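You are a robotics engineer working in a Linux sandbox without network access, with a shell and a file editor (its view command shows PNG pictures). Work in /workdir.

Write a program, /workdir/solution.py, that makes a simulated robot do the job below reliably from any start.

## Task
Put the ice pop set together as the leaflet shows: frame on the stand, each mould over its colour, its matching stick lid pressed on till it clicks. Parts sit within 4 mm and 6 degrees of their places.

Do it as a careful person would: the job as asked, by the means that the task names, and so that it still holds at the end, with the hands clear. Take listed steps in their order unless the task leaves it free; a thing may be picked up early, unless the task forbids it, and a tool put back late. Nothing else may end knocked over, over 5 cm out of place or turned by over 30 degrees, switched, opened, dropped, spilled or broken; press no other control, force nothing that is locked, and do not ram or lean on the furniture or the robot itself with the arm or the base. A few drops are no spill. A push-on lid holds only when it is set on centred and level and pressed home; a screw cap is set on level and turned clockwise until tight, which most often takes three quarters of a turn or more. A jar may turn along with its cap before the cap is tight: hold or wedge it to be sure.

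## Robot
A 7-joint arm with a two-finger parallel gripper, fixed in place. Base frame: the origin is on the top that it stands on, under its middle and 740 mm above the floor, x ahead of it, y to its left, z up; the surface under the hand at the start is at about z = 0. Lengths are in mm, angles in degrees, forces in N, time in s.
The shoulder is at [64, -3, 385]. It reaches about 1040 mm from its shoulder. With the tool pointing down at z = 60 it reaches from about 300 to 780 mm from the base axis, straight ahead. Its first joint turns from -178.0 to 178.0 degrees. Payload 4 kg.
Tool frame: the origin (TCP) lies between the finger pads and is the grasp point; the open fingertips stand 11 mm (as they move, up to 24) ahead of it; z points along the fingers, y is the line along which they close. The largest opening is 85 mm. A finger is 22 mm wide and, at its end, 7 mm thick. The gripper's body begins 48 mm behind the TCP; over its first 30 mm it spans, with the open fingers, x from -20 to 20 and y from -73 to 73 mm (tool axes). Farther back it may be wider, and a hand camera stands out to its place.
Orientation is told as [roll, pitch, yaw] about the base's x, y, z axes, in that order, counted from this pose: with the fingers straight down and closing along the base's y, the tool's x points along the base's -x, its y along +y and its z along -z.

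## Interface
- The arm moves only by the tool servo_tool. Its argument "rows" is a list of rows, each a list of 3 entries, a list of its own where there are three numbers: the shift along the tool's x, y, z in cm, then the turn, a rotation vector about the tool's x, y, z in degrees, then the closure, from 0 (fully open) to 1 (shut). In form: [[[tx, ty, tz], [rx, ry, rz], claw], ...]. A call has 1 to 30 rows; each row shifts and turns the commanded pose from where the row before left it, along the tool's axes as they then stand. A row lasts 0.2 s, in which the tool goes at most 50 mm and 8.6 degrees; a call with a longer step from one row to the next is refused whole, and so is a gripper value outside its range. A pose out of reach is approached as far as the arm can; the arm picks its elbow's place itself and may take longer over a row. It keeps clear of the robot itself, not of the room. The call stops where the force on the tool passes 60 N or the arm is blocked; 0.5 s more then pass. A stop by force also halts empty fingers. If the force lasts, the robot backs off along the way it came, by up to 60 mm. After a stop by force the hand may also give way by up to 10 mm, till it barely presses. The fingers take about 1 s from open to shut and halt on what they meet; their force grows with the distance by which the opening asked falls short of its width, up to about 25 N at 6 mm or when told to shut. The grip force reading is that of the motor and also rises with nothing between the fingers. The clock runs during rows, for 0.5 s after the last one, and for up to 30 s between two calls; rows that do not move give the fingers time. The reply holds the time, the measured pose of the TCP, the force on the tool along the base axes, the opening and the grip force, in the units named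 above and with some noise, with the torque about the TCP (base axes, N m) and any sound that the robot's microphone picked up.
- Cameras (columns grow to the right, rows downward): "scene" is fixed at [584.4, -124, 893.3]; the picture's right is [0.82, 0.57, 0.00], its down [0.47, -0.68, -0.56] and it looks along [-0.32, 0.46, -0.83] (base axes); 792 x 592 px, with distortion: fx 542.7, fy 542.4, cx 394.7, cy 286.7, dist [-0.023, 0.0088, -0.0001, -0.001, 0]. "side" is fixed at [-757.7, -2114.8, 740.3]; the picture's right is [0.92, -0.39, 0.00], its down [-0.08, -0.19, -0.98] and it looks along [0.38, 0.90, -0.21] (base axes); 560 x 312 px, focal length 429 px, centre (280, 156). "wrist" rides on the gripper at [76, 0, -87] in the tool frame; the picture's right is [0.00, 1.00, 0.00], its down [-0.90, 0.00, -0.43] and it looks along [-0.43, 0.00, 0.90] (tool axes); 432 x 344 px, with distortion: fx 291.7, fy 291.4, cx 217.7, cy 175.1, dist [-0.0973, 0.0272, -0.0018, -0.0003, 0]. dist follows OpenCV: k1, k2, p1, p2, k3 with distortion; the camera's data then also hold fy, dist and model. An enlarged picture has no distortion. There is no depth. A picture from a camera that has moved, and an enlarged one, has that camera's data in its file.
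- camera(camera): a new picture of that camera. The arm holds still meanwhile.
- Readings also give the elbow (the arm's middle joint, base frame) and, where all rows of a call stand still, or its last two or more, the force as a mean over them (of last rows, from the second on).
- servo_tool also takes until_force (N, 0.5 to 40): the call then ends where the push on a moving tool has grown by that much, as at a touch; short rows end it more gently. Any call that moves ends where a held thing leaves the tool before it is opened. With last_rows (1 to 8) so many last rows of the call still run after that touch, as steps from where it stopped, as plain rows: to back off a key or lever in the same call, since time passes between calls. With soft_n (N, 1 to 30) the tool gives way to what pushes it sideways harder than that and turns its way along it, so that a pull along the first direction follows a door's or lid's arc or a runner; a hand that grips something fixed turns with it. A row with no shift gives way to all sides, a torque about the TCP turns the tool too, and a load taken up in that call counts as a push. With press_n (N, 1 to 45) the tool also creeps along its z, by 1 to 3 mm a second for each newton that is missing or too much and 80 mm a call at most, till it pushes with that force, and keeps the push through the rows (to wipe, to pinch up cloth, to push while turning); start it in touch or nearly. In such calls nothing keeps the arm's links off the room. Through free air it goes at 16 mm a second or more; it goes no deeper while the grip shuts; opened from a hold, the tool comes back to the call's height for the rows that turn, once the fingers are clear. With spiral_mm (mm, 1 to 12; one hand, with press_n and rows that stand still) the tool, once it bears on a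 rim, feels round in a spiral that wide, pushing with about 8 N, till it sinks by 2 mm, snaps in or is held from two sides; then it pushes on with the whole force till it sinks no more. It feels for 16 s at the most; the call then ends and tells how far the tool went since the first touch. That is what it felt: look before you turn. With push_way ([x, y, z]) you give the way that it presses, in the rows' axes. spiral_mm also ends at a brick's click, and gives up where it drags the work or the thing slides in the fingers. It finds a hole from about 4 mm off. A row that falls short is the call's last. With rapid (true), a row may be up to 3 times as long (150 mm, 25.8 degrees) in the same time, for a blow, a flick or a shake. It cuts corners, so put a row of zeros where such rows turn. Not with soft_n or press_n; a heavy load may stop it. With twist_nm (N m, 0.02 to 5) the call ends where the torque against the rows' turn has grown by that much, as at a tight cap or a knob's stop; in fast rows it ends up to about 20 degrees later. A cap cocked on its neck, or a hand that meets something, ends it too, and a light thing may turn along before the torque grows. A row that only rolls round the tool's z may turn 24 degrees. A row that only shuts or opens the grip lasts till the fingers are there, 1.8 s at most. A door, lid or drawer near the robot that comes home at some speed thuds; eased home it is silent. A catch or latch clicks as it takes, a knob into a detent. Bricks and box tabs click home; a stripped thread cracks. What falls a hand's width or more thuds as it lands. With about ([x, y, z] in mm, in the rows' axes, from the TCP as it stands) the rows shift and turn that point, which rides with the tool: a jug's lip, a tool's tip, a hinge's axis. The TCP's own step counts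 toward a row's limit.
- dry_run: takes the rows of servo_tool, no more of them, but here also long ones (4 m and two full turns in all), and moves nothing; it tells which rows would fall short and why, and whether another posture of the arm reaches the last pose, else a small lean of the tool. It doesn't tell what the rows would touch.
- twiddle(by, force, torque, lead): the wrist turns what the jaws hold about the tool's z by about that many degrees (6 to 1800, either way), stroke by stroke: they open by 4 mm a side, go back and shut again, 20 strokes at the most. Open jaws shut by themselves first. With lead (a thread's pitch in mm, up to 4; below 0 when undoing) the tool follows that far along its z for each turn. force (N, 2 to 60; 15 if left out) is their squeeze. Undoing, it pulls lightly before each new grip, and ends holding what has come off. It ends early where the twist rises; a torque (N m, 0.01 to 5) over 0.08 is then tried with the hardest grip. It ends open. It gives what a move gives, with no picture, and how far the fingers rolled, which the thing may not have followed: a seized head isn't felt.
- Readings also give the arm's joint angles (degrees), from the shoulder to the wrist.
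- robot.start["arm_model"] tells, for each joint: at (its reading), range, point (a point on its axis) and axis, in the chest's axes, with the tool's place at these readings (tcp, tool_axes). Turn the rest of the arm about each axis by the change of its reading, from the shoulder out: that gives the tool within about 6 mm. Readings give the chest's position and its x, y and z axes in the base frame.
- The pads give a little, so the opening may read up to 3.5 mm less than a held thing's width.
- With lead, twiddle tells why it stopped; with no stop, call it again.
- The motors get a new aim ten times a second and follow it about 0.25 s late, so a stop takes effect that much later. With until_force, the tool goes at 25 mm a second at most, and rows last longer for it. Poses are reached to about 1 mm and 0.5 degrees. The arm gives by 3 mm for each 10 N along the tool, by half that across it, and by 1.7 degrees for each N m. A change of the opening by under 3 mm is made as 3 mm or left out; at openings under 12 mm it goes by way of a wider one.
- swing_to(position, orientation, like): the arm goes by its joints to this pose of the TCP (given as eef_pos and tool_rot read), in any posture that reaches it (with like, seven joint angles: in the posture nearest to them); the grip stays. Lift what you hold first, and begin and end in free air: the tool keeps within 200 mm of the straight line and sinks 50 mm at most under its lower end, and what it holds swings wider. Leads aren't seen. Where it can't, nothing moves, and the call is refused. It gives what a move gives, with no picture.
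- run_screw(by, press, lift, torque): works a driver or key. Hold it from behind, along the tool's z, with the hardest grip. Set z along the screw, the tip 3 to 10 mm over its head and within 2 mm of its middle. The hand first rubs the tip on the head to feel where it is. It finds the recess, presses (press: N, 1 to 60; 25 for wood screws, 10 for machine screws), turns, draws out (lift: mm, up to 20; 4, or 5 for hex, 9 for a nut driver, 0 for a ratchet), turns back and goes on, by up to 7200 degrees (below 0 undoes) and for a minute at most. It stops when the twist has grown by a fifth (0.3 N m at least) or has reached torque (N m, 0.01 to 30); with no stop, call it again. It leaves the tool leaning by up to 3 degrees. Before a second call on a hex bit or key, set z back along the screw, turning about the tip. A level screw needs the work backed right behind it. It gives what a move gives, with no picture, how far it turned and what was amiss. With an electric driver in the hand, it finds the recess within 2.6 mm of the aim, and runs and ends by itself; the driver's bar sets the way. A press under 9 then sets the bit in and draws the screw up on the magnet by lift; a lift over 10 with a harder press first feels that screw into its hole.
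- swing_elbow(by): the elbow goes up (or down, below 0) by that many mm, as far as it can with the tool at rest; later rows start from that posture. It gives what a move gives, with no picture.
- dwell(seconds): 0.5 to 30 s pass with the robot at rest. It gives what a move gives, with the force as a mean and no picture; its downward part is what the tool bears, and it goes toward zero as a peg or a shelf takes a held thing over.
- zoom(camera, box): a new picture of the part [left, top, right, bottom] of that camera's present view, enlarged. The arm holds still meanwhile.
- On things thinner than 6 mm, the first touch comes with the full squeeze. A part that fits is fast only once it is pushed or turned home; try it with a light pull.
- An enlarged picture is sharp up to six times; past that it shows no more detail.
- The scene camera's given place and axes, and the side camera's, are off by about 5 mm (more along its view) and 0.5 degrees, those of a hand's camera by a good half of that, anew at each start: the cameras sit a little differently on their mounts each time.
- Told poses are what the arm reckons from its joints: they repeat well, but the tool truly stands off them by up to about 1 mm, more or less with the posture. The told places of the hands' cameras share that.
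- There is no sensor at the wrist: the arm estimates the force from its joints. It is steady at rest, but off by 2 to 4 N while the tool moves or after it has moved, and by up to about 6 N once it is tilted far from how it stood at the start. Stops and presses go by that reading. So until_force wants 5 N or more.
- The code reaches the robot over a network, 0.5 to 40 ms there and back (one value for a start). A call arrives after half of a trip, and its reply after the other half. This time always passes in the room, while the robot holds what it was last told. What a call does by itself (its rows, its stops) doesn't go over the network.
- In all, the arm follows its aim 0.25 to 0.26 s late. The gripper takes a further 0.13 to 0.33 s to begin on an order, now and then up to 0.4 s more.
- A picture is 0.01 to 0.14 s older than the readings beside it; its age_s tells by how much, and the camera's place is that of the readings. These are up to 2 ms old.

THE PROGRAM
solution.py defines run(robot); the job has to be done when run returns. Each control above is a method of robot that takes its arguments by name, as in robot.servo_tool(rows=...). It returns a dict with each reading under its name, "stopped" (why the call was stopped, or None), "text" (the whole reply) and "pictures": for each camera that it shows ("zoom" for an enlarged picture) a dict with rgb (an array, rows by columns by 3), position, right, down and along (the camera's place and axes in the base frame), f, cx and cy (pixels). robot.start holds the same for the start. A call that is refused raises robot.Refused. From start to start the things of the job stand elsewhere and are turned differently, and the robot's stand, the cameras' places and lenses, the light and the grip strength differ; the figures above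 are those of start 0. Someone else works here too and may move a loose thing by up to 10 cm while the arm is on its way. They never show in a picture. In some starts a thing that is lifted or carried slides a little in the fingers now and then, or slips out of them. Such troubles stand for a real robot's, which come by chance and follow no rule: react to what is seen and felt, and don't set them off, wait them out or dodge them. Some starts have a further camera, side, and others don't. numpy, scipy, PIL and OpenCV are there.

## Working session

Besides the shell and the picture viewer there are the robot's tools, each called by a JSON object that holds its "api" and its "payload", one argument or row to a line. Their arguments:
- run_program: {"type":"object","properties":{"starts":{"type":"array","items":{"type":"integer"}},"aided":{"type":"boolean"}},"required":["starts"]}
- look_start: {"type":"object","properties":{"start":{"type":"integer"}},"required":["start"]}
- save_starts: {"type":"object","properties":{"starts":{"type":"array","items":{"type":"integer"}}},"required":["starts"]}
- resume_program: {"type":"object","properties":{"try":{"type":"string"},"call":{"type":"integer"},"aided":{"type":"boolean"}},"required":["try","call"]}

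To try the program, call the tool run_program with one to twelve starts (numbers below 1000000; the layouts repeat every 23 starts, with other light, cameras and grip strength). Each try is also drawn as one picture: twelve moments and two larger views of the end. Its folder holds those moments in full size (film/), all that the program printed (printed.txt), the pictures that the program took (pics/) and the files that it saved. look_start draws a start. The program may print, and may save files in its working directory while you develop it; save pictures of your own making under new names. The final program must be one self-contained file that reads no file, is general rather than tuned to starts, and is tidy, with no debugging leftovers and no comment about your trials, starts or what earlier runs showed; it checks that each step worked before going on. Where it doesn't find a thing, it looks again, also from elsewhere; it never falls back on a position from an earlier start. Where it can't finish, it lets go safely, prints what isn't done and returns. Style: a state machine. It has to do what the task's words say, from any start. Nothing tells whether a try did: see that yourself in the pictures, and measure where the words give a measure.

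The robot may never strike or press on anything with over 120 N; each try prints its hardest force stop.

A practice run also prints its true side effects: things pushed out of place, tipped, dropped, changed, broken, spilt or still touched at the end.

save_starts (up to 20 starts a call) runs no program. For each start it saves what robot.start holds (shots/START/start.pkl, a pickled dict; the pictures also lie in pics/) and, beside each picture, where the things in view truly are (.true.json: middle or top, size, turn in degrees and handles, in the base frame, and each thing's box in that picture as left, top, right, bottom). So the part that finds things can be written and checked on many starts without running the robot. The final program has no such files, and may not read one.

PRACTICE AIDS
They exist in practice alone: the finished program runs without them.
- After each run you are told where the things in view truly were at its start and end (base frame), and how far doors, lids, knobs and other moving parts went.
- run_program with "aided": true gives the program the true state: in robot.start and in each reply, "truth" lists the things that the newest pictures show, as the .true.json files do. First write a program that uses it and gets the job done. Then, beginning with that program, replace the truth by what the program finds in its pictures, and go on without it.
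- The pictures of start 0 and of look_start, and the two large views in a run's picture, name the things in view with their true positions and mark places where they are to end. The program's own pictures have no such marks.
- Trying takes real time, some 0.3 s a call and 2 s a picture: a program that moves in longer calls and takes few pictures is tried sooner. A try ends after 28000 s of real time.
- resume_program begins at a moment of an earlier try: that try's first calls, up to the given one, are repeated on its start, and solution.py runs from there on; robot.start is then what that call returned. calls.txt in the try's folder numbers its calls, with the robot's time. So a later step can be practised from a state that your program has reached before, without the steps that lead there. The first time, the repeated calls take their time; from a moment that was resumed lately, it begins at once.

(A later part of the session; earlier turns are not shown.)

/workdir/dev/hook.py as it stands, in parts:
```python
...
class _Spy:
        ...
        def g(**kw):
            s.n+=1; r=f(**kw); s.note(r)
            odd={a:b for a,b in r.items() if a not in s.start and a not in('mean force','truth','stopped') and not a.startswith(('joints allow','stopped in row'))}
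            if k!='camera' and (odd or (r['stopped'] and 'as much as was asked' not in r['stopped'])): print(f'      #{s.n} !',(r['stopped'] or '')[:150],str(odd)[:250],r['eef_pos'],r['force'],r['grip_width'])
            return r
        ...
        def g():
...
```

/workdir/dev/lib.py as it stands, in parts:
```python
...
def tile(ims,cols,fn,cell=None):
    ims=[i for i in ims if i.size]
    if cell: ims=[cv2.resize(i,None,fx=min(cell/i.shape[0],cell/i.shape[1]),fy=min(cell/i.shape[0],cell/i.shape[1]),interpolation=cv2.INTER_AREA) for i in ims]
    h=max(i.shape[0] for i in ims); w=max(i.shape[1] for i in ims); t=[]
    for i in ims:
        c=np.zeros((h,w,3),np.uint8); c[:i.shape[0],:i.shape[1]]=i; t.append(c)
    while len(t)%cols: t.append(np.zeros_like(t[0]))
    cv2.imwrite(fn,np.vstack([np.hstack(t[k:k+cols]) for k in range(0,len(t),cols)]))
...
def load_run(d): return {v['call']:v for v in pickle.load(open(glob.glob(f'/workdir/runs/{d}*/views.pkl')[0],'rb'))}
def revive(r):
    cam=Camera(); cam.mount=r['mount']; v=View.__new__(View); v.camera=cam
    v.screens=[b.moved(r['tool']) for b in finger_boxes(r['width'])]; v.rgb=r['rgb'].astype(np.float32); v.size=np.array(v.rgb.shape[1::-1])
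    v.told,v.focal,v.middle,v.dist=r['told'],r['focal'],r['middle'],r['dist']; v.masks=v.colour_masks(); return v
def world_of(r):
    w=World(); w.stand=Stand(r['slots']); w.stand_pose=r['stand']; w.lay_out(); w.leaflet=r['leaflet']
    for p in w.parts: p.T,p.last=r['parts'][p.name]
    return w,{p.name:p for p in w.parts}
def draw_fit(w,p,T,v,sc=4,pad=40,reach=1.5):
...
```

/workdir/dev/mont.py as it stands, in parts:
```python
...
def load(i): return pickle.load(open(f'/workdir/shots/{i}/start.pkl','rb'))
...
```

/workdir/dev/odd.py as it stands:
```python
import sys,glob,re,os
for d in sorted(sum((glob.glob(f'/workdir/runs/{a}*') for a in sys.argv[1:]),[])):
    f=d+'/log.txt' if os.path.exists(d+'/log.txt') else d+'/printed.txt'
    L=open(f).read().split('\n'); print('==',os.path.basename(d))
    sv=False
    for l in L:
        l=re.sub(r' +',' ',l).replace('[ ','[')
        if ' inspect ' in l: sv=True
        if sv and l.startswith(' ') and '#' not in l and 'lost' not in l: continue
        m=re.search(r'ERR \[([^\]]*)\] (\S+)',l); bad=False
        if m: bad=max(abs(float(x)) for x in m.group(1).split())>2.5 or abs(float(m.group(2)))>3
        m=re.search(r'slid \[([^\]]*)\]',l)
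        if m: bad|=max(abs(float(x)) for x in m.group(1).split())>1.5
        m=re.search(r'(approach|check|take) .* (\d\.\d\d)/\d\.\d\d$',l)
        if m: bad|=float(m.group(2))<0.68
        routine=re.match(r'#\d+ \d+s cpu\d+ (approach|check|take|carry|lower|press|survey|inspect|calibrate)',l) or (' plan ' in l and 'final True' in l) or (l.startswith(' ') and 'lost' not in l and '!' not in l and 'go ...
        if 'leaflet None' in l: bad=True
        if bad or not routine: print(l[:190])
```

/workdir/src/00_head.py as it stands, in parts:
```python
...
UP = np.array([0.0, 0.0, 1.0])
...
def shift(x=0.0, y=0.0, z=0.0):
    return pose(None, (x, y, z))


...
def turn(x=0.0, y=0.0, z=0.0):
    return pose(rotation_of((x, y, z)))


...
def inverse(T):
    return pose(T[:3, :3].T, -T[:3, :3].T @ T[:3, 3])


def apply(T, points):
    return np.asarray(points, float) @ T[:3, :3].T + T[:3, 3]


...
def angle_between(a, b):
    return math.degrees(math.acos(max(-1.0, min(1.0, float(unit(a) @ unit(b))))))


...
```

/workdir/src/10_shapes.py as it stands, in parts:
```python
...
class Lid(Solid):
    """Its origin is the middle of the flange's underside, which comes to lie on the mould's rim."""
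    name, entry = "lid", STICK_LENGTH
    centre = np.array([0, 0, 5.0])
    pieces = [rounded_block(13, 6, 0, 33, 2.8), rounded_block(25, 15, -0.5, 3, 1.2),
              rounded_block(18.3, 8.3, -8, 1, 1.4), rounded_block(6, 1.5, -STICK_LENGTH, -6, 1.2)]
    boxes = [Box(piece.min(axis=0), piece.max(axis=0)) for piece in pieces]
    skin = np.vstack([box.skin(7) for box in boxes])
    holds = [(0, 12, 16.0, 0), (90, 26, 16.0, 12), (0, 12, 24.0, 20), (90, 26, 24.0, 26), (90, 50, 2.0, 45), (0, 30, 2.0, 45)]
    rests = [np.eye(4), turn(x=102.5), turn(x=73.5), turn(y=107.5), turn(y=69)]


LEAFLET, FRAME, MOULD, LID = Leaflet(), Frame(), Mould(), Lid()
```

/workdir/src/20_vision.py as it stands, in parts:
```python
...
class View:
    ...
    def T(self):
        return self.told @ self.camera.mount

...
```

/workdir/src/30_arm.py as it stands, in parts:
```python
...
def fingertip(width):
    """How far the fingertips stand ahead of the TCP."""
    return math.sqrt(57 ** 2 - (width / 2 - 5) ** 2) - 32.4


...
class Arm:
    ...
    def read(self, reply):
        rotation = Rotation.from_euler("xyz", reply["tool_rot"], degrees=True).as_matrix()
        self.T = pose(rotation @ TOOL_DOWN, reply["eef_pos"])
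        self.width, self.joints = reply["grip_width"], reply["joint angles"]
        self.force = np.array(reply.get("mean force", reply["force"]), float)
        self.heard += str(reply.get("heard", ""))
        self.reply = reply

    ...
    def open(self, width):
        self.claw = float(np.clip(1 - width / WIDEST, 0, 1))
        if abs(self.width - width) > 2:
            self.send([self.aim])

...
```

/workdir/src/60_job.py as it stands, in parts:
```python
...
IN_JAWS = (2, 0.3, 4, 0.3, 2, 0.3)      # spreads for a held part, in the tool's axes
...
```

View /workdir/dev/g.png

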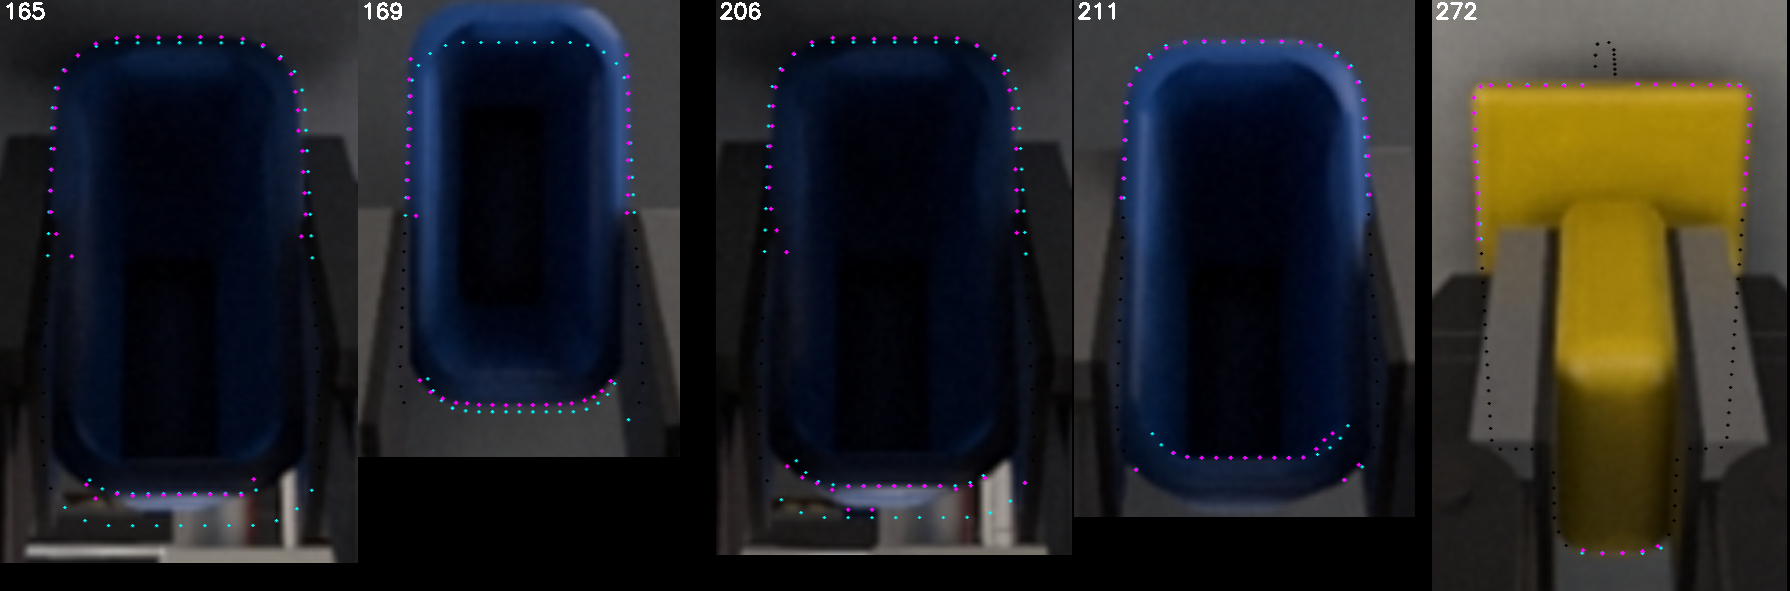

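```bash
cd /workdir; python dev/odd.py 009 008 | cut -c1-175
```

```text
== 008_start3
#53 82s cpu0 carry slid [2.2 0.4 -0.1 0.1 -0.3 0.1] [310.4 155. 121.2] y-90.3 t0.3 ERR [-0.6 0. 0.2] -0.3 tilt 0 0.77/0.75 0.96/0.44
#73 106s cpu0 check [308.8 221.4 65.1] y90.2 t0.0 ERR [-0.2 0.4 0.1] 0.2 tilt 0 0.64/0.70
#85 118s cpu0 carry slid [-0.1 -0.1 1.6 -0.2 -4.8 0. ] [309.3 284.7 119.4] y90.0 t4.9 ERR [0.3 -4.3 -1.6] -0.0 tilt 0 0.46/0.80 0.95/0.43
 #87 ! {'the tool went since the first touch': [2.9, -3.2, -0.3]} [312.7, 285.7, 149.2] [0.9, -0.7, 6.8] 23.6
lower: the red mould did not go down to its place
#94 142s cpu0 carry slid [2.1 -0.2 -0.2 -0.2 -2.9 -0. ] [309.9 288.4 121.3] y90.0 t3.1 ERR [-0.1 -4.6 -1.7] 0.0 tilt 5 0.54/0.81 0.88/0.37
 #96 ! {'the tool went since the first touch': [5.5, -1.0, -4.0]} [315.9, 285.9, 144.8] [-7.7, 1.5, 7.6] 23.2
lower: the red mould did not go down to its place
#103 166s cpu0 carry slid [-0.2 0.2 -4. 0.1 0.5 0. ] [310.6 288.8 124.9] y89.9 t0.6 ERR [-0.4 -4.2 -1.1] -0.1 tilt 9 0.64/0.79 0.86/0.33
 #105 ! {'the tool went since the first touch': [-1.2, -4.4, -0.6]} [309.5, 282.4, 144.2] [-0.5, -0.9, 8.4] 23.2
lower: the red mould did not go down to its place
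#112 191s cpu0 carry slid [-1.8 -0.2 -1.3 0.4 7. -0.1] [369.9 457.7 82.1] y90.1 t6.9 ERR [-0.1 -1.3 0.1] 0.1 tilt 8 0.91/0.81
#129 208s cpu0 carry slid [-0.8 0.5 0.5 0.1 -3.3 0.1] [310.3 285.1 119.4] y90.0 t3.5 ERR [0.3 -2.9 -0.6] 0.0 tilt 1 0.48/0.76 0.95/0.43
 #131 ! {'the tool went since the first touch': [0.0, -0.4, -0.1]} [309.6, 289.7, 149.4] [0.2, -2.7, 10.8] 23.6
lower: the red mould did not go down to its place
#138 232s cpu0 carry slid [1.6 -0.3 1.1 -0.2 -2.8 -0.1] [308.6 288.4 120.2] y90.2 t3.1 ERR [-0.4 -2.6 -1.8] 0.2 tilt 3 0.56/0.80 0.96/0.36
 #140 ! stopped in row 2: it sank and bears again, or is held from two sides; the commanded pose is now the measured one {'the tool went since the first touch': [1.8, -4.7, -4
check: the red mould is not as it was set down
#152 264s cpu1 choose red mould [308.9 288.8 64.4] y88.6 t0.0 ERR [-2.1 -0.2 -0.6] -1.4 tilt 0 0.64/1.00 0.34/0.84 0.34/0.84
#155 268s cpu0 approach [259.5 617.1 56.2] y38.5 t0.1 ERR [-1.5 0.1 -0.8] 0.5 tilt 0 0.57/1.00
#159 272s cpu0 take w23.6 bias [-2.3 -0.7 4. -0.1 -1.1 -0.1] 0.57/0.69
#164 278s cpu0 carry slid [2.1 0.1 -1.9 0.3 0.6 -0.1] [237.5 156.2 121.7] y90.2 t0.8 ERR [-0.5 1.2 1.7] 0.2 tilt 0 0.59/0.79 0.97/0.14
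#168 283s cpu0 check [237.6 151. 65.1] y90.1 t0.0 ERR [-0.4 0. 0.1] 0.1 tilt 0 0.57/0.72
approach: the blue mould is not where it was
#180 298s cpu1 choose blue mould [335.4 617.3 56.6] y61.2 t0.1 ERR [-0.6 0.3 -0.4] 0.2 tilt 0 0.65/1.00 0.40/1.00 0.40/1.00
approach: the blue mould is not where it was
#198 320s cpu2 choose blue mould [335. 617.4 56.6] y59.8 t0.1 ERR [-1. 0.4 -0.4] -1.2 tilt 0 0.63/1.00 0.27/1.00 0.27/1.00
approach: the blue mould is not where it was
#209 331s cpu1 choose blue mould [335.2 617.2 56.5] y61.3 t0.1 ERR [-0.8 0.2 -0.5] 0.3 tilt 0 0.69/1.00 0.42/1.00 0.42/1.00
approach: the blue mould is not where it was
#220 345s cpu1 choose blue mould [335.6 617.3 56.6] y61.3 t0.1 ERR [-0.4 0.3 -0.4] 0.3 tilt 0 0.68/1.00 0.42/1.00 0.42/1.00
approach: the blue mould is not where it was
#231 358s cpu1 choose blue mould [334.8 617.2 56.5] y61.5 t0.1 ERR [-1.2 0.2 -0.5] 0.5 tilt 0 0.68/1.00 0.42/1.00 0.42/1.00
approach: the blue mould is not where it was
#249 380s cpu3 choose blue mould [335.2 617.1 56.6] y59.4 t0.1 ERR [-0.8 0.1 -0.4] -1.6 tilt 0 0.62/1.00 0.29/1.00 0.29/1.00
approach: the blue mould is not where it was
#260 392s cpu1 choose blue mould [335.3 617. 56.7] y61.4 t0.1 ERR [-0.7 0. -0.3] 0.4 tilt 0 0.62/1.00 0.39/1.00 0.39/1.00
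approach: the blue mould is not where it was
#266 400s cpu0 approach [437.1 600.6 56.2] y105.7 t0.1 ERR [-0.9 -0.4 -0.8] -0.3 tilt 0 0.67/1.00
#270 404s cpu0 take w23.6 bias [-1.3 -0.3 3.7 0.7 -1.5 -0.1] 0.59/0.72
#275 410s cpu0 carry slid [-0.8 -0.5 1. -0.3 -1.9 -0.1] [237.1 285.7 119.7] y90.1 t1.8 ERR [-0.9 -2.3 -0.3] 0.1 tilt 0 0.53/0.81 0.97/0.16
 #277 ! stopped in row 2: it sank and bears again, or is held from two sides; the commanded pose is now the measured one {'the tool went since the first touch': [-0.1, -1.9, -
#280 423s cpu0 check [236.1 288.4 65.1] y90.7 t0.0 ERR [-0.9 0.4 0.1] 0.7 tilt 0 0.59/0.89
#292 442s cpu0 carry slid [2.2 -0.9 -0.4 0.1 0.5 -0.2] [308.5 156.1 166.9] y-90.5 t0.5 ERR [-1.5 1.1 -0.1] 0.5 tilt 0 0.91/0.41 0.97/0.32
#312 470s cpu0 carry slid [2. -0.9 -0.8 0.3 1.1 -0.3] [307.7 223.7 166.9] y-89.6 t1.0 ERR [-1.3 1.7 -0.1] 0.4 tilt 0 0.87/0.47 0.97/0.35
#332 498s cpu0 carry slid [2.9 -1.1 4.1 0.1 -2.2 -0.2] [307.8 289.9 161.5] y-91.2 t2.3 ERR [-1.2 -0.1 0.5] -0.2 tilt 0 0.79/0.41 0.96/0.29
#353 528s cpu0 carry slid [2.5 -0.8 -1.2 0. -0.6 -0.2] [236.7 153.1 167.6] y-89.8 t0.6 ERR [-1.3 0.1 0.6] 0.2 tilt 0 0.84/0.32 0.99/0.15
#372 556s cpu0 carry slid [1.9 -0.9 -0.8 0. 1. -0.2] [235.6 291.3 168.9] y-89.2 t1.1 ERR [-1.4 1.3 0.9] -0.2 tilt 0 0.73/0.36 0.94/0.12
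 yellow mould lost
 blue mould lost
 yellow lid lost
#443 671s cpu15 choose yellow mould lost 0.26/0.74 0.32/0.79 0.25/0.86
 #474 gone {'purple lid'}
#500 765s cpu16 choose yellow mould lost 0.34/0.65 0.31/0.86 0.37/0.76
 #508 gone {'purple mould'}
#529 805s cpu8 choose yellow lid [310.7 151.6 94.8] y89.2 t0.2 ERR [-1.3 -0.4 0.8] 0.2 tilt 0 0.62/0.99 0.27/0.97 0.61/0.99
#575 884s cpu10 choose purple mould lost 0.27/0.68 0.39/0.68 0.28/0.86
#621 966s cpu10 choose purple mould lost 0.25/0.68 0.39/0.68 0.30/0.87
#667 1048s cpu10 choose purple lid lost 0.26/0.92 0.14/0.89 0.55/1.00
#713 1129s cpu9 choose purple lid lost 0.23/0.98 0.35/1.00 0.52/1.00
 yellow mould lost
 purple mould lost
 blue mould lost
 purple lid lost
Not done: yellow mould, purple mould, blue mould, yellow lid, purple lid, blue lid
== 009_start0
#121 164s cpu2 plan green mould w44 lean135 open66 c106 final False [388. 461. 25.]
#137 190s cpu1 plan green mould w44 lean60 open66 c86 final False [425. 440. 14.]
#182 248s cpu0 carry slid [-0. -0. 3.1 0.1 0.3 0. ] [311.7 253.6 162.1] y90.2 t0.4 ERR [-0.3 0.6 0.1] 0.2 tilt 0 0.95/0.38 0.98/0.29
The ice pop set is put together.
== 009_start6
plan: no way to move the blue mould was found
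#115 156s cpu1 choose blue mould [964.5 188. 11. ] y58.7 t89.0 ERR [0.5 -1. -0. ] 0.7 tilt 89 0.96/1.00 0.80/0.91 0.91/1.00
#115 156s cpu6 plan blue mould w44 lean145 open80 c160 final False [672. 193. 25.]
carry: the arm did not get to its pose
#128 178s cpu0 carry slid [0.4 0. -0.7 0. -0. -0. ] [683.5 153.1 49.8] y15.1 t89.2 ERR [0.5 -4.9 0.8] 1.1 tilt 89 0.63/0.35
#132 182s cpu1 plan blue mould w44 lean50 open66 c80 final False [683. 152. 14.]
 #214 ! stopped in row 8: the held thing left the tool; the commanded pose is now the measured one {'heard': 'thud'} [518.4, 125.3, 224.4] [-1.9, 0.0, -0.1] 0.0
carry: the arm did not get to its pose
#223 294s cpu1 choose orange lid [505.4 47.6 29.2] y-139.3 t92.9 ERR [0.4 -0.4 -0.8] -0.3 tilt 92 0.18/1.00 0.16/0.94 0.00/0.00
#223 294s cpu4 plan orange lid w50 lean105 open72 c113 final False [559. -47. 29.]
#235 312s cpu0 carry slid [-0. -0. 0. 0. 0. 0.] [555.4 -61. 105.2] y165.2 t102.5 ERR [-3.6 -14. -6.8] 0.2 tilt 161 0.15/0.72
lower: the orange lid did not go down to its place
#240 318s cpu0 carry slid [-0. -0. 0. 0. 0. 0.] [555.6 -60.2 104.9] y165.2 t102.5 ERR [-3.4 -14.2 -7.1] 0.2 tilt 161 0.15/0.72
lower: the orange lid did not go down to its place
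#247 328s cpu0 carry slid [-0. -0. 0. 0. 0. 0.] [504. 48. 101.2] y-138.8 t92.7 ERR [9. -10. -9.8] 0.2 tilt 151 0.15/0.72
lower: the orange lid did not go down to its place
#254 334s cpu0 carry slid [-0. -0. 0. 0. 0. 0.] [504.6 48.6 102.8] y-139.3 t93.1 ERR [8.6 -9.4 -9.2] -0.3 tilt 149 0.15/0.73
lower: the orange lid did not go down to its place
#266 346s cpu1 choose orange lid [527.9 16.7 32.5] y-136.4 t107.6 ERR [-0.1 -1.3 -0.5] 0.6 tilt 107 0.03/1.00 0.69/1.00 0.69/1.00
#266 346s cpu4 plan orange lid w50 lean105 open72 c108 final False [559. -47. 29.]
#281 370s cpu1 plan orange lid w26 lean60 open48 c90 final False [518. 147. 114.]
lower: the orange lid did not go down to its place
#299 397s cpu0 carry slid [-0.6 -0. 0.7 0. 1. 0.1] [518. 146.6 172. ] y45.3 t1.0 ERR [3. -2.4 -2. ] 0.3 tilt 5 0.93/0.20
lower: the orange lid did not go down to its place
#306 407s cpu0 carry slid [1.2 -0. -2.3 0. -1.4 0. ] [556.6 -57.1 106.8] y164.8 t104.3 ERR [-0.4 -1.1 -2.2] -0.2 tilt 109 0.55/0.48
#310 413s cpu1 plan orange lid w26 lean60 open48 c90 final False [518. 147. 114.]
#322 429s cpu0 carry slid [-0.6 -0. 1.3 0. 0.8 0.1] [518.6 146.8 171. ] y45.4 t1.0 ERR [2.6 -2.2 -2. ] 0.4 tilt 4 0.93/0.20
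lower: the orange lid did not go down to its place
#328 434s cpu0 carry slid [-0.5 0. 0.6 0. 0.8 0.1] [518.5 145.9 171.7] y45.4 t0.8 ERR [3.5 -3.1 -1.3] 0.4 tilt 5 0.94/0.20
lower: the orange lid did not go down to its place
#335 444s cpu0 carry slid [1.4 -0.1 -2.3 0. -1.6 0. ] [558.3 -57.3 106.6] y165.1 t104.3 ERR [0.3 -1.3 -2.4] 0.1 tilt 109 0.54/0.48
#339 450s cpu1 plan orange lid w26 lean60 open48 c90 final False [518. 147. 114.]
#351 466s cpu0 carry slid [-0.8 0. 1.6 0. 0.9 0. ] [518.8 145.9 171.2] y45.7 t1.0 ERR [3.8 -2.1 -1.8] -0.3 tilt 4 0.95/0.20
lower: the orange lid did not go down to its place
#357 471s cpu0 carry slid [-0.8 -0. 1.1 -0. 0.9 0. ] [518.6 146.3 171.9] y45.7 t1.0 ERR [3.6 -3.7 -3.1] -0.3 tilt 5 0.96/0.20
lower: the orange lid did not go down to its place
#364 482s cpu0 carry slid [1.4 -0.1 -2.4 -0. -1.6 -0. ] [558.3 -58.4 106.2] y165.5 t104.3 ERR [0.3 -1.4 -1.8] 0.5 tilt 109 0.56/0.47
#368 487s cpu1 plan orange lid w26 lean60 open48 c90 final False [518. 147. 114.]
#380 503s cpu0 carry slid [-0.8 0. 1.8 0.1 0.6 0.1] [518.5 146.1 170.6] y45.4 t0.9 ERR [3.5 -1.9 -2.4] 0.4 tilt 4 0.93/0.20
lower: the orange lid did not go down to its place
#386 509s cpu0 carry slid [-0.7 0. 1.1 0.1 0.7 0.1] [518.4 146.1 171.3] y45.5 t0.7 ERR [4.4 -2.9 -3.7] 0.5 tilt 5 0.94/0.20
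lower: the orange lid did not go down to its place
#393 519s cpu0 carry slid [1.2 -0.1 -2.4 0. -1.4 0.1] [558.7 -59.5 105.8] y165.6 t104.1 ERR [-0.3 -2.5 -2.2] -0.4 tilt 108 0.59/0.47
#397 524s cpu0 check [558.3 -60.7 30.8] y166.1 t102.8 ERR [0.3 -2.7 -2.2] 0.1 tilt 107 0.90/0.93
#397 524s cpu1 plan orange lid w26 lean60 open48 c90 final False [518. 147. 114.]
#401 529s cpu0 approach [558.3 -60.6 30.7] y166.0 t102.8 ERR [0.3 -2.6 -2.3] -0.0 tilt 107 0.90/0.92
#405 533s cpu0 take w26.1 bias [0.2 0.1 -0.1 -0. -1.2 -0.1] 0.64/0.48
#409 541s cpu0 carry slid [-1. 0.1 1.9 0. 1.1 0.1] [518.4 145.3 170.7] y45.6 t0.9 ERR [3.4 -2.7 -2.3] -0.4 tilt 4 0.93/0.20
lower: the orange lid did not go down to its place
#415 546s cpu0 carry slid [-1. -0. 1.3 0. 1.2 0.1] [518.5 145.6 171. ] y45.5 t1.1 ERR [4.5 -4.4 -4. ] -0.5 tilt 5 0.95/0.19
lower: the orange lid did not go down to its place
#422 557s cpu0 carry slid [1.7 -0.1 -3.2 0. -1.8 0.1] [558.9 -57.1 105.7] y166.0 t104.5 ERR [-0.1 -2.1 -2.3] -0.0 tilt 109 0.58/0.47
#426 562s cpu1 plan orange lid w26 lean60 open48 c90 final False [518. 147. 114.]
#438 581s cpu0 carry slid [-0.8 -0. 1.9 0.1 0.8 0.1] [519.9 145.3 169.9] y45.5 t1.0 ERR [3.9 -2.7 -2.1] 0.5 tilt 4 0.94/0.20
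lower: the orange lid did not go down to its place
#444 587s cpu0 carry slid [-0.6 0. 0.6 0.1 0.9 0.1] [517.9 145.9 171.7] y45.6 t0.9 ERR [4.9 -3.1 -3.3] 0.6 tilt 5 0.94/0.20
lower: the orange lid did not go down to its place
#451 599s cpu0 carry slid [1.2 -0.1 -2.2 0.1 -1.6 0.1] [559.6 -59.3 106.4] y166.2 t104.5 ERR [-0.4 -2.3 -2.6] -0.8 tilt 109 0.56/0.49
#455 604s cpu1 plan orange lid w26 lean60 open48 c90 final False [518. 147. 114.]
#459 609s cpu0 approach [559. -60.7 30.7] y167.1 t102.9 ERR [0. -2.7 -2.3] 0.1 tilt 107 0.89/0.92
#463 613s cpu0 take w26.1 bias [-0.3 -0. -0.4 -0. -0.8 -0. ] 0.58/0.47
#467 620s cpu0 carry slid [-0.9 0. 1.6 0. 0.8 0.1] [519. 145.8 171.4] y45.8 t1.0 ERR [4. -3.2 -2.6] 0.8 tilt 3 0.94/0.20
lower: the orange lid did not go down to its place
#473 626s cpu0 carry slid [-0.5 0.1 0.7 0. 0.9 0.1] [517.9 146.4 171.7] y45.2 t0.9 ERR [4.9 -3.6 -3.3] 0.2 tilt 4 0.95/0.20
lower: the orange lid did not go down to its place
#480 636s cpu0 carry slid [0.9 -0. -2.2 -0. -0.9 0. ] [559.8 -58.2 105.4] y167.1 t103.9 ERR [-0.2 -2.2 -3.6] -0.9 tilt 108 0.62/0.45
#484 641s cpu0 check [559. -61.8 30.7] y167.4 t102.8 ERR [-0. -2.8 -2.3] 0.4 tilt 107 0.90/0.92
#484 641s cpu1 plan orange lid w26 lean75 open48 c101 final False [518. 147. 114.]
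take: the fingers met something on the way to the orange lid
 #527 ! {'the tool went since the first touch': [-0.5, 0.2, -0.1]} [419.0, 150.4, 138.0] [-3.1, -1.8, 7.5] 11.9
 orange lid lost
Not done: orange lid
== 009_start8
#73 109s cpu2 plan red mould w42 lean105 open64 c112 final False [388. 361. 25.]
#89 133s cpu1 plan red mould w44 lean50 open66 c76 final False [425. 340. 14.]
#136 186s cpu0 carry slid [-0.9 -0. -5.5 0. 0.1 -0. ] [237.7 153.5 125.8] y89.9 t0.3 ERR [-0.3 0.5 -0.2] -0.1 tilt 0 0.86/0.68 0.93/0.30
#140 192s cpu1 plan blue mould w24 lean105 open46 c57 final False [382. 340. 35.]
#157 214s cpu0 plan blue mould w24 lean50 open46 c40 final False [425. 340. 14.]
#165 224s cpu0 take w23.5 bias [0.7 -0.2 -4.3 -0.1 1.6 -0.1] 0.55/0.74
#169 229s cpu0 carry slid [0. -0. 0. 0. 0. 0.] [425.1 338.8 80.7] y-0.2 t0.1 ERR [-29.9 -1.2 9.7] -0.2 tilt 19 0.29/0.72
lower: the blue mould did not go down to its place
#174 233s cpu0 carry slid [0. -0. 0. 0. 0. 0.] [424.8 339.1 80.3] y-0.3 t0.4 ERR [-29.2 -0.9 9.3] -0.3 tilt 19 0.26/0.71
lower: the blue mould did not go down to its place
#180 240s cpu0 carry slid [0. -0. 0. 0. 0. 0.] [423.7 338.9 61.3] y0.3 t89.7 ERR [12.7 -0.1 21.3] 0.3 tilt 83 0.30/0.61
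lower: the blue mould did not go down to its place
#186 245s cpu0 carry slid [0. -0. 0. 0. 0. 0.] [423.9 339.3 58.2] y6.9 t88.6 ERR [13.9 0.3 17.2] 3.9 tilt 88 0.31/0.63
lower: the blue mould did not go down to its place
#199 262s cpu1 choose blue mould [409.8 338.9 35. ] y3.2 t89.0 ERR [-1.2 -0.1 0. ] 2.2 tilt 89 0.58/1.00 0.83/1.00 0.53/1.00
#199 262s cpu0 plan blue mould w24 lean50 open46 c40 final False [425. 340. 14.]
#206 272s cpu0 take w23.5 bias [0.4 -0.2 -4.5 -0.1 1.6 -0.1] 0.58/0.74
#211 279s cpu0 carry slid [-1.6 0.1 5.4 0. -1.7 0. ] [426.8 339.6 75.3] y-0.2 t1.6 ERR [2.8 -0.4 -4.7] -0.2 tilt 0 0.88/0.65
 #225 ! stopped in row 4: the held thing left the tool; the commanded pose is now the measured one {'heard': 'thud'} [368.4, 310.5, 211.2] [0.9, 1.4, 0.7] 0.0
carry: the arm did not get to its pose
#234 305s cpu1 choose blue mould [394.3 324.8 56.3] y11.1 t0.0 ERR [0.3 -1.2 -0.7] 0.1 tilt 0 0.83/1.00 0.45/1.00 0.45/1.00
#375 494s cpu0 carry slid [0.8 0. -2. -0.1 0.1 -0. ] [239.3 289.5 168. ] y-90.7 t0.1 ERR [0.3 0.5 2. ] 0.3 tilt 0 0.77/0.46 0.96/0.15
The ice pop set is put together.
== 009_start9
#44 66s cpu2 plan yellow mould w44 lean120 open66 c97 final False [389. 461. 25.]
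#61 87s cpu1 plan yellow mould w44 lean50 open66 c81 final False [425. 440. 14.]
#69 98s cpu0 take w43.5 bias [1.9 0.1 -5.7 0. 2.1 0. ] 0.62/0.86
#74 104s cpu0 carry slid [-3.7 -0. 9.6 -0. -2.6 0. ] [427.9 438.1 70.5] y59.9 t2.8 ERR [2.9 -0.9 -8.5] -0.1 tilt 0 0.93/0.80
#143 184s cpu2 plan blue mould w44 lean135 open66 c104 final False [389. 461. 25.]
#159 208s cpu1 plan blue mould w44 lean50 open66 c81 final False [425. 440. 14.]
 #207 ! stopped in row 2: it sank and bears again, or is held from two sides; the commanded pose is now the measured one {'the tool went since the first touch': [-1.5, -2.3, -
#263 332s cpu0 carry slid [0.9 0.1 -0.2 0.1 -2.1 0. ] [311.7 388. 165.5] y90.4 t2.2 ERR [-0.3 -1. 0.5] 0.4 tilt 0 0.76/0.71 0.97/0.29
The ice pop set is put together.
```

```bash
cd /workdir; python - <<'E'
import json
d=json.load(open('shots/8/pics/000_scene.true.json'))
print({k:v for k,v in d.items() if k!='things'})
for t in d['things']: print(t)
E
ls runs/009_start8 runs/009_start8/film | head -40; ls shots | tr '\n' ' '
```

```text
{'time_s': 0.0}
{'name': 'white frame', 'centre': [455.0, 220.0, 34.0], 'size': [236.0, 124.0, 24.0], 'yaw': -90.0, 'tilt': 0, 'foot_top_z': [22.0, 46.0], 'box': [404, 272, 540, 390]}
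{'name': 'red pop mould', 'centre': [400.0, 691.0, 11.0], 'size': [44.0, 24.0, 85.0], 'yaw': 7.0, 'tilt': 89, 'foot_top_z': [-1.0, 24.0], 'box': [323, 179, 357, 210]}
{'name': 'orange pop mould', 'centre': [207.0, 474.0, 57.0], 'size': [44.0, 24.0, 85.0], 'yaw': -93.0, 'tilt': 0, 'foot_top_z': [14.0, 99.0], 'box': [270, 232, 287, 283]}
{'name': 'yellow pop mould', 'centre': [472.0, 571.0, 57.0], 'size': [44.0, 24.0, 85.0], 'yaw': -71.0, 'tilt': 0, 'foot_top_z': [14.0, 99.0], 'box': [382, 174, 403, 220]}
{'name': 'green pop mould', 'centre': [517.0, 503.0, 57.0], 'size': [44.0, 24.0, 85.0], 'yaw': 38.0, 'tilt': 0, 'foot_top_z': [14.0, 99.0], 'box': [418, 186, 438, 233]}
{'name': 'blue pop mould', 'centre': [326.0, 691.0, 21.0], 'size': [44.0, 24.0, 85.0], 'yaw': 98.0, 'tilt': 89, 'foot_top_z': [-1.0, 44.0], 'box': [293, 179, 320, 216]}
{'name': 'purple pop mould', 'centre': [261.0, 394.0, 57.0], 'size': [44.0, 24.0, 85.0], 'yaw': 110.0, 'tilt': 0, 'foot_top_z': [14.0, 99.0], 'box': [306, 251, 332, 303]}
{'name': 'red stick lid', 'centre': [295.0, -100.0, 66.0], 'size': [50.0, 30.0, 94.0], 'yaw': -90.0, 'tilt': 0, 'foot_top_z': [19.0, 113.0], 'box': [460, 488, 503, 535]}
{'name': 'orange stick lid', 'centre': [445.0, -15.0, 66.0], 'size': [50.0, 30.0, 94.0], 'yaw': -90.0, 'tilt': 0, 'foot_top_z': [19.0, 113.0], 'box': [529, 392, 569, 432]}
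{'name': 'yellow stick lid', 'centre': [370.0, -15.0, 66.0], 'size': [50.0, 30.0, 94.0], 'yaw': -90.0, 'tilt': 0, 'foot_top_z': [19.0, 113.0], 'box': [480, 410, 519, 452]}
{'name': 'green stick lid', 'centre': [445.0, -100.0, 66.0], 'size': [50.0, 30.0, 94.0], 'yaw': -90.0, 'tilt': 0, 'foot_top_z': [19.0, 113.0], 'box': [566, 443, 610, 487]}
{'name': 'blue stick lid', 'centre': [295.0, -15.0, 66.0], 'size': [50.0, 30.0, 94.0], 'yaw': -90.0, 'tilt': 0, 'foot_top_z': [19.0, 113.0], 'box': [429, 430, 467, 473]}
{'name': 'purple stick lid', 'centre': [370.0, -100.0, 66.0], 'size': [50.0, 30.0, 94.0], 'yaw': -90.0, 'tilt': 0, 'foot_top_z': [19.0, 113.0], 'box': [515, 464, 558, 510]}
{'name': 'steel stand', 'centre': [275.0, 220.0, 43.0], 'size': [240.0, 130.0, 58.0], 'yaw': -90.0, 'tilt': 0, 'foot_top_z': [14.0, 72.0], 'box': [303, 283, 436, 433]}
runs/009_start8:
calls.txt
film
film.png
pics
printed.txt
solution.py
views.pkl

runs/009_start8/film:
00_0s.png
01_25s.png
02_62s.png
03_86s.png
04_115s.png
05_143s.png
06_180s.png
07_224s.png
08_281s.png
09_351s.png
10_434s.png
11_510s.png
0 1 10 11 12 13 14 15 16 17 18 19 2 20 21 22 3 4 5 6 7 8 9 
```

View /workdir/start0/pics/000_scene.png

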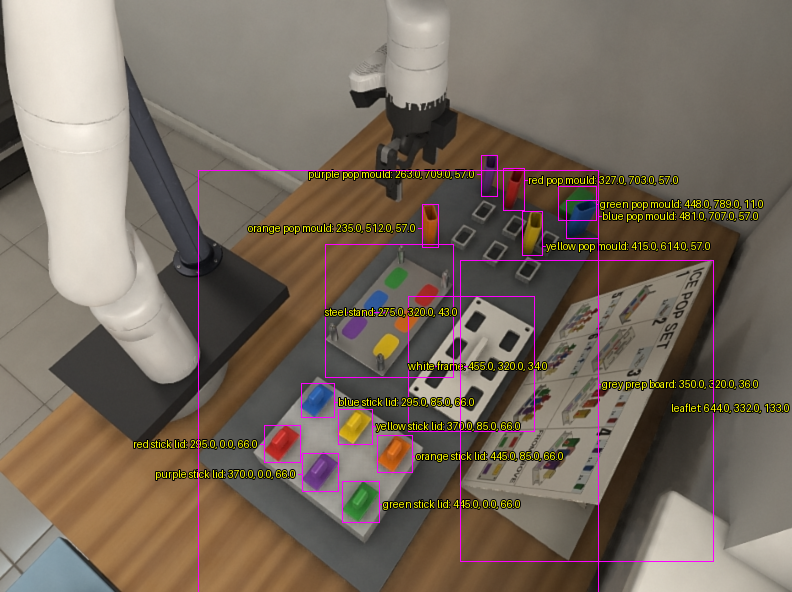

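```bash
cd /workdir; sed -i 's/rests = \[np.eye(4), turn(x=102.5), turn(x=73.5), turn(y=107.5), turn(y=69)\]/rests = [np.eye(4), turn(x=107), turn(x=77.5), turn(y=111), turn(y=72.7)]/' src/10_shapes.py
cat > dev/t3.py <<'E'
exec(open('/workdir/dev/lib.py').read())
np.set_printoptions(suppress=True,linewidth=200)
def nm(p): return 'white frame' if p.colour is None else p.colour+(' pop mould' if p.shape is MOULD else ' stick lid')
def err(r,p,T):
    c=apply(T,{FRAME:(0,0,6),MOULD:(0,0,42.5),LID:(0,0,-14)}[p.shape]); t=r['truth'].get(nm(p))
    return f"{np.round(c-t['centre'],1)} t{angle_between(T[:3,2],UP):.1f}/{t['tilt']}" if t else '?'
R=load_run(sys.argv[1]); ims=[]
calls=[max(k for k in R if k<=int(c)) for c in sys.argv[2:]] or [k for k in R if R[k]['held'] is not None]
for c in calls:
    r=R[c]; v=revive(r); w,P=world_of(r); p=P[r['part']]; tool=r['tool']; held=r['held']
    def fit(h,s,reach=6): return w.fit(p,tool@h,[v],s,reach,tool[:3,:3])
    b=fit(held,IN_JAWS); t0=time.time()
    pinch=shift(z=fingertip(r['width'])-8)
    G=[shift(z=z)@pinch@turn(y=a)@inverse(pinch)@held for a in range(-60,61,15) for z in(-8,0,8)]
    F=sorted((fit(g,(6,.3,6,.3,8,.3)) for g in G),key=lambda f:-f.points*f.support)
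    print(c,p.name,f'narrow {b.support:.2f}/{b.points:.0f} {err(r,p,b.T)} | ',' | '.join(f'{f.support:.2f}/{f.points:.0f} {err(r,p,f.T)}' for f in F[:2]),f'{time.time()-t0:.1f}s')
    ims.append(draw_fit(w,p,F[0].T,v,3).copy())
tile(ims[:12],min(6,len(ims)),'/workdir/dev/g.png',380)
E
python dev/t3.py 009_start8; python dev/t3.py 009_start6 128 231 235 299 306 322 409
```

```text
31 frame narrow 0.96/75 [-0.7  1.1  0.5] t0.3/0 |  0.96/75 [-0.7  1.1  0.5] t0.4/0 | 0.96/75 [-0.7  1.1  0.5] t0.4/0 0.5s
35 frame narrow 0.86/67 [-0.7  1.   0.1] t0.2/0 |  0.87/68 [-0.7  1.1  0.2] t0.3/0 | 0.87/68 [-0.7  1.1  0.2] t0.3/0 0.5s
48 yellow mould narrow 0.95/38 [-0.7  0.  -1.8] t0.4/0 |  0.95/38 [-0.7 -0.  -1.9] t0.4/0 | 0.94/38 [-0.8  0.2 -1.6] t0.5/0 0.6s
52 yellow mould narrow 0.96/38 [-0.8  0.1 -1.3] t0.1/0 |  0.96/38 [-0.8  0.3 -1.1] t0.3/0 | 0.96/38 [-0.8  0.1 -1.3] t0.1/0 0.8s
64 orange mould narrow 0.93/36 [-1.  -1.2 -1.1] t0.1/0 |  0.93/36 [-1.  -1.5 -1.4] t0.2/0 | 0.93/36 [-1.  -2.1 -1.7] t0.4/0 0.7s
68 orange mould narrow 0.80/31 [-0.6 -1.2 -1.6] t0.7/1 |  0.80/32 [-0.6 -1.7 -1.8] t1.0/1 | 0.79/32 [-0.6 -2.2 -2.1] t1.4/1 0.7s
80 red mould narrow 0.88/102 [-1.4 -0.3 -0. ] t88.6/89 |  0.88/102 [-1.4 -0.3 -0.1] t88.7/89 | 0.88/102 [-1.4 -0.3  0. ] t88.4/89 0.6s
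84 red mould narrow 0.86/100 [-0.4 -0.5 -1. ] t88.9/89 |  0.86/100 [-0.4 -0.5 -1. ] t88.8/89 | 0.86/100 [-0.4 -0.5 -0.9] t88.7/89 0.8s
97 red mould narrow 0.82/34 [-1.7  2.2 -0.8] t89.0/89 |  0.87/55 [-0.1  1.3  5.1] t96.1/89 | 0.85/54 [1.4 0.4 7.5] t98.9/89 0.7s
101 red mould narrow 0.93/56 [ 0.8 -0.5 -1.8] t0.1/1 |  0.92/58 [-2.7  1.5  0.4] t4.8/1 | 0.94/56 [-1.   0.5 -0.9] t2.7/1 0.8s
114 red mould narrow 0.96/37 [-0.4 -0.3 -1.7] t0.6/0 |  0.94/39 [-0.4 -0.3 -1.6] t0.6/0 | 0.94/38 [-0.3 -0.2 -1.6] t0.7/0 0.7s
118 red mould narrow 0.84/33 [-0.6 -0.2 -1.2] t0.1/0 |  0.79/36 [-0.6  2.8 -0.1] t2.4/0 | 0.85/33 [-0.6 -0.1 -1.9] t0.5/0 0.8s
131 purple mould narrow 0.87/56 [-0.1 -0.6 -1.7] t0.7/0 |  0.88/58 [-0.2 -0.4 -1.7] t0.8/0 | 0.86/59 [-0.3 -0.1 -1.6] t1.1/0 0.8s
135 purple mould narrow 0.85/59 [-0.5  0.  -1.7] t0.9/0 |  0.86/59 [-0.5 -0.2 -1.8] t0.8/0 | 0.86/59 [-0.5  0.1 -1.6] t0.9/0 0.8s
148 blue mould narrow 0.90/57 [-1.6 -0.6 -0.6] t90.5/89 |  0.90/58 [-1.5 -0.7 -0.5] t90.7/89 | 0.91/56 [-1.5 -0.7 -1. ] t90.4/89 0.6s
152 blue mould narrow 0.92/70 [-0.4  0.3 -0.8] t89.8/89 |  0.92/70 [-0.4  0.3 -0.7] t89.8/89 | 0.92/70 [-0.4  0.3 -0.9] t89.8/89 0.7s
165 blue mould narrow 0.54/30 [1.8 0.5 1.8] t87.6/89 |  0.84/31 [-4.1  0.5 -9.7] t75.1/89 | 0.84/31 [ -3.8   0.5 -11.1] t73.0/89 0.8s
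168 blue mould narrow 0.36/18 [-19.6  -1.2   1.8] t2.4/19 |  0.60/38 [-23.6  -1.3   6.9] t18.4/19 | 0.61/30 [-21.8  -1.2   2.1] t5.8/19 0.8s
173 blue mould narrow 0.25/12 [-22.2  -0.9   2.7] t1.6/19 |  0.60/38 [-22.9  -1.    6.5] t18.8/19 | 0.61/31 [-21.2  -0.9   1.8] t6.3/19 0.7s
179 blue mould narrow 0.27/12 [12.4 -0.1 25.1] t88.5/83 |  0.50/36 [ 18.6   0.  -25.7] t19.2/83 | 0.59/30 [ 8.6 -0.2 10.8] t92.0/83 0.7s
185 blue mould narrow 0.31/14 [10.5  0.  14.7] t89.4/88 |  0.66/32 [3.8 0.3 1.5] t84.8/88 | 0.61/31 [ 1.9  0.3 -3.4] t78.9/88 0.7s
206 blue mould narrow 0.59/33 [ 2.8 -0.2  1.8] t87.7/89 |  0.77/29 [-3.5 -0.3 -5.8] t81.0/89 | 0.77/28 [ -3.4  -0.2 -10.5] t74.2/89 0.7s
210 blue mould narrow 0.84/39 [ 0.8 -0.2 -1.2] t0.1/0 |  0.84/39 [ 0.4 -0.2 -1. ] t0.6/0 | 0.84/39 [-1.6 -0.2  0.3] t3.0/0 0.8s
223 blue mould narrow 0.93/36 [-1.1 -0.9 -1.7] t0.3/0 |  0.93/36 [-1.9 -0.9 -2.2] t0.3/0 | 0.93/36 [-2.1 -0.9 -2.4] t0.4/0 0.7s
240 blue mould narrow 0.96/37 [-0.6 -0.6 -2.3] t0.5/0 |  0.95/37 [-0.3 -0.6 -2.1] t0.7/0 | 0.95/37 [-1.1 -0.7 -2.7] t0.2/0 0.8s
244 blue mould narrow 0.92/36 [-0.3 -1.1 -1.3] t0.5/0 |  0.92/36 [-0.3 -1.2 -1.4] t0.5/0 | 0.92/36 [-0.3 -0.8 -1.1] t0.7/0 0.8s
256 green mould narrow 0.85/33 [-0.9  0.2 -2. ] t0.6/0 |  0.90/35 [-0.8  0.3 -1.7] t0.6/0 | 0.89/35 [-0.6  0.4 -1.7] t0.8/0 0.6s
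260 green mould narrow 0.91/35 [-0.6 -0.7 -1.9] t0.4/0 |  0.91/36 [-0.6 -1.  -2.2] t0.2/0 | 0.91/36 [-0.6 -0.6 -1.8] t0.4/0 0.7s
272 yellow lid narrow 0.98/36 [-0.7  0.6 -2.1] t0.4/0 |  0.98/37 [-0.7 -0.3 -3. ] t3.4/0 | 0.98/37 [-0.7 -2.3 -3.5] t8.4/0 0.7s
276 yellow lid narrow 0.96/39 [-0.6 -1.  -2.1] t0.4/0 |  0.96/39 [-0.6 -1.  -2.4] t0.2/0 | 0.96/39 [-0.6 -1.1 -2.2] t0.4/0 0.8s
293 orange lid narrow 0.98/37 [-0.5  0.7 -1.7] t0.0/0 |  0.98/37 [-0.5 -0.2 -2.5] t2.9/0 | 0.98/37 [-0.5  0.5 -2. ] t0.7/0 0.7s
297 orange lid narrow 0.91/39 [-0.1 -0.8 -1.1] t0.2/0 |  0.91/40 [-0.1 -0.8 -1. ] t0.2/0 | 0.91/40 [-0.1 -0.8 -1.1] t0.3/0 0.7s
314 red lid narrow 0.98/37 [-0.4  0.4 -1.9] t0.0/0 |  0.98/38 [-0.4 -2.5 -3.1] t7.8/0 | 0.98/38 [-0.4 -2.4 -3. ] t7.5/0 0.6s
318 red lid narrow 0.71/23 [-1.1 -0.1 -0.9] t0.2/0 |  0.87/28 [-1.2 -5.6 13.1] t35.0/0 | 0.88/27 [-1.3 -4.7 12.5] t30.0/0 0.8s
331 purple lid narrow 0.97/39 [-0.9  0.8 -1.7] t0.3/0 |  0.97/40 [-0.8 -1.  -2.1] t4.2/0 | 0.97/40 [-0.8 -1.  -1.9] t4.0/0 0.7s
335 purple lid narrow 0.88/39 [-0.5 -0.5 -1.4] t0.1/0 |  0.89/40 [-0.5 -0.4 -1.2] t0.1/0 | 0.87/40 [-0.5 -0.4 -1.5] t0.3/0 0.8s
350 blue lid narrow 0.97/46 [-1.3 -0.4 -1.1] t0.7/0 |  0.97/47 [-1.8 -0.4 -0.4] t2.8/0 | 0.97/47 [-1.6 -0.4 -0.7] t2.0/0 0.7s
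354 blue lid narrow 0.89/70 [-1.1 -0.4 -0.9] t0.4/0 |  0.90/73 [-1.2 -0.4 -0.1] t1.8/0 | 0.88/70 [-2.1 -0.4  0.1] t4.4/0 0.8s
370 green lid narrow 0.98/37 [-0.5  0.8 -1.8] t0.1/0 |  0.98/37 [-0.5 -0.4 -2.7] t3.6/0 | 0.98/37 [-0.5  0.3 -2.3] t1.8/0 0.6s
374 green lid narrow 0.78/34 [ 0.1 -0.4  0.4] t0.1/0 |  0.80/34 [ 0.1 -0.7 -0.4] t0.2/0 | 0.78/34 [ 0.1 -0.2  0.8] t0.1/0 0.9s
127 blue mould narrow 0.63/29 [-0.1 -0.6 -2.6] t90.1/89 |  0.66/42 [-1.2  1.  25.6] t122.0/89 | 0.66/40 [-1.2  2.5 23.2] t117.2/89 0.8s
230 orange lid narrow 0.91/82 [ 0.1 -0.2 -1. ] t92.1/92 |  0.91/83 [ 0.1 -0.2 -1.1] t92.0/92 | 0.91/83 [ 0.1 -0.2 -1. ] t92.0/92 0.8s
234 orange lid narrow 0.15/12 [ -4.2 -16.3  -3.6] t105.3/161 |  0.97/69 [ 0.5  0.1 -0.5] t161.5/161 | 0.97/69 [ 0.4 -0.1 -0.1] t161.9/161 0.8s
298 orange lid narrow 0.93/17 [ 3.2 -2.7 -2.8] t0.3/5 |  0.95/41 [-0.2  0.5 -0.9] t5.1/5 | 0.94/37 [-0.   0.4 -1.9] t5.6/5 0.7s
305 orange lid narrow 0.55/25 [-0.5 -2.  -2.4] t105.5/109 |  0.58/28 [-0.8 -3.  -1.9] t106.8/109 | 0.55/29 [-1.1 -4.2 -1.6] t107.9/109 0.7s
321 orange lid narrow 0.93/18 [ 2.7 -2.4 -2.8] t0.2/4 |  0.94/31 [ 0.3 -0.2 -2.3] t4.0/4 | 0.95/31 [ 0.6 -0.4 -3.2] t4.2/4 0.7s
408 orange lid narrow 0.93/18 [ 2.8 -2.1 -2.5] t0.3/4 |  0.93/34 [ 0.3  0.3 -1.6] t4.3/4 | 0.94/32 [ 0.7 -0.1 -2.7] t4.6/4 0.7s
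```

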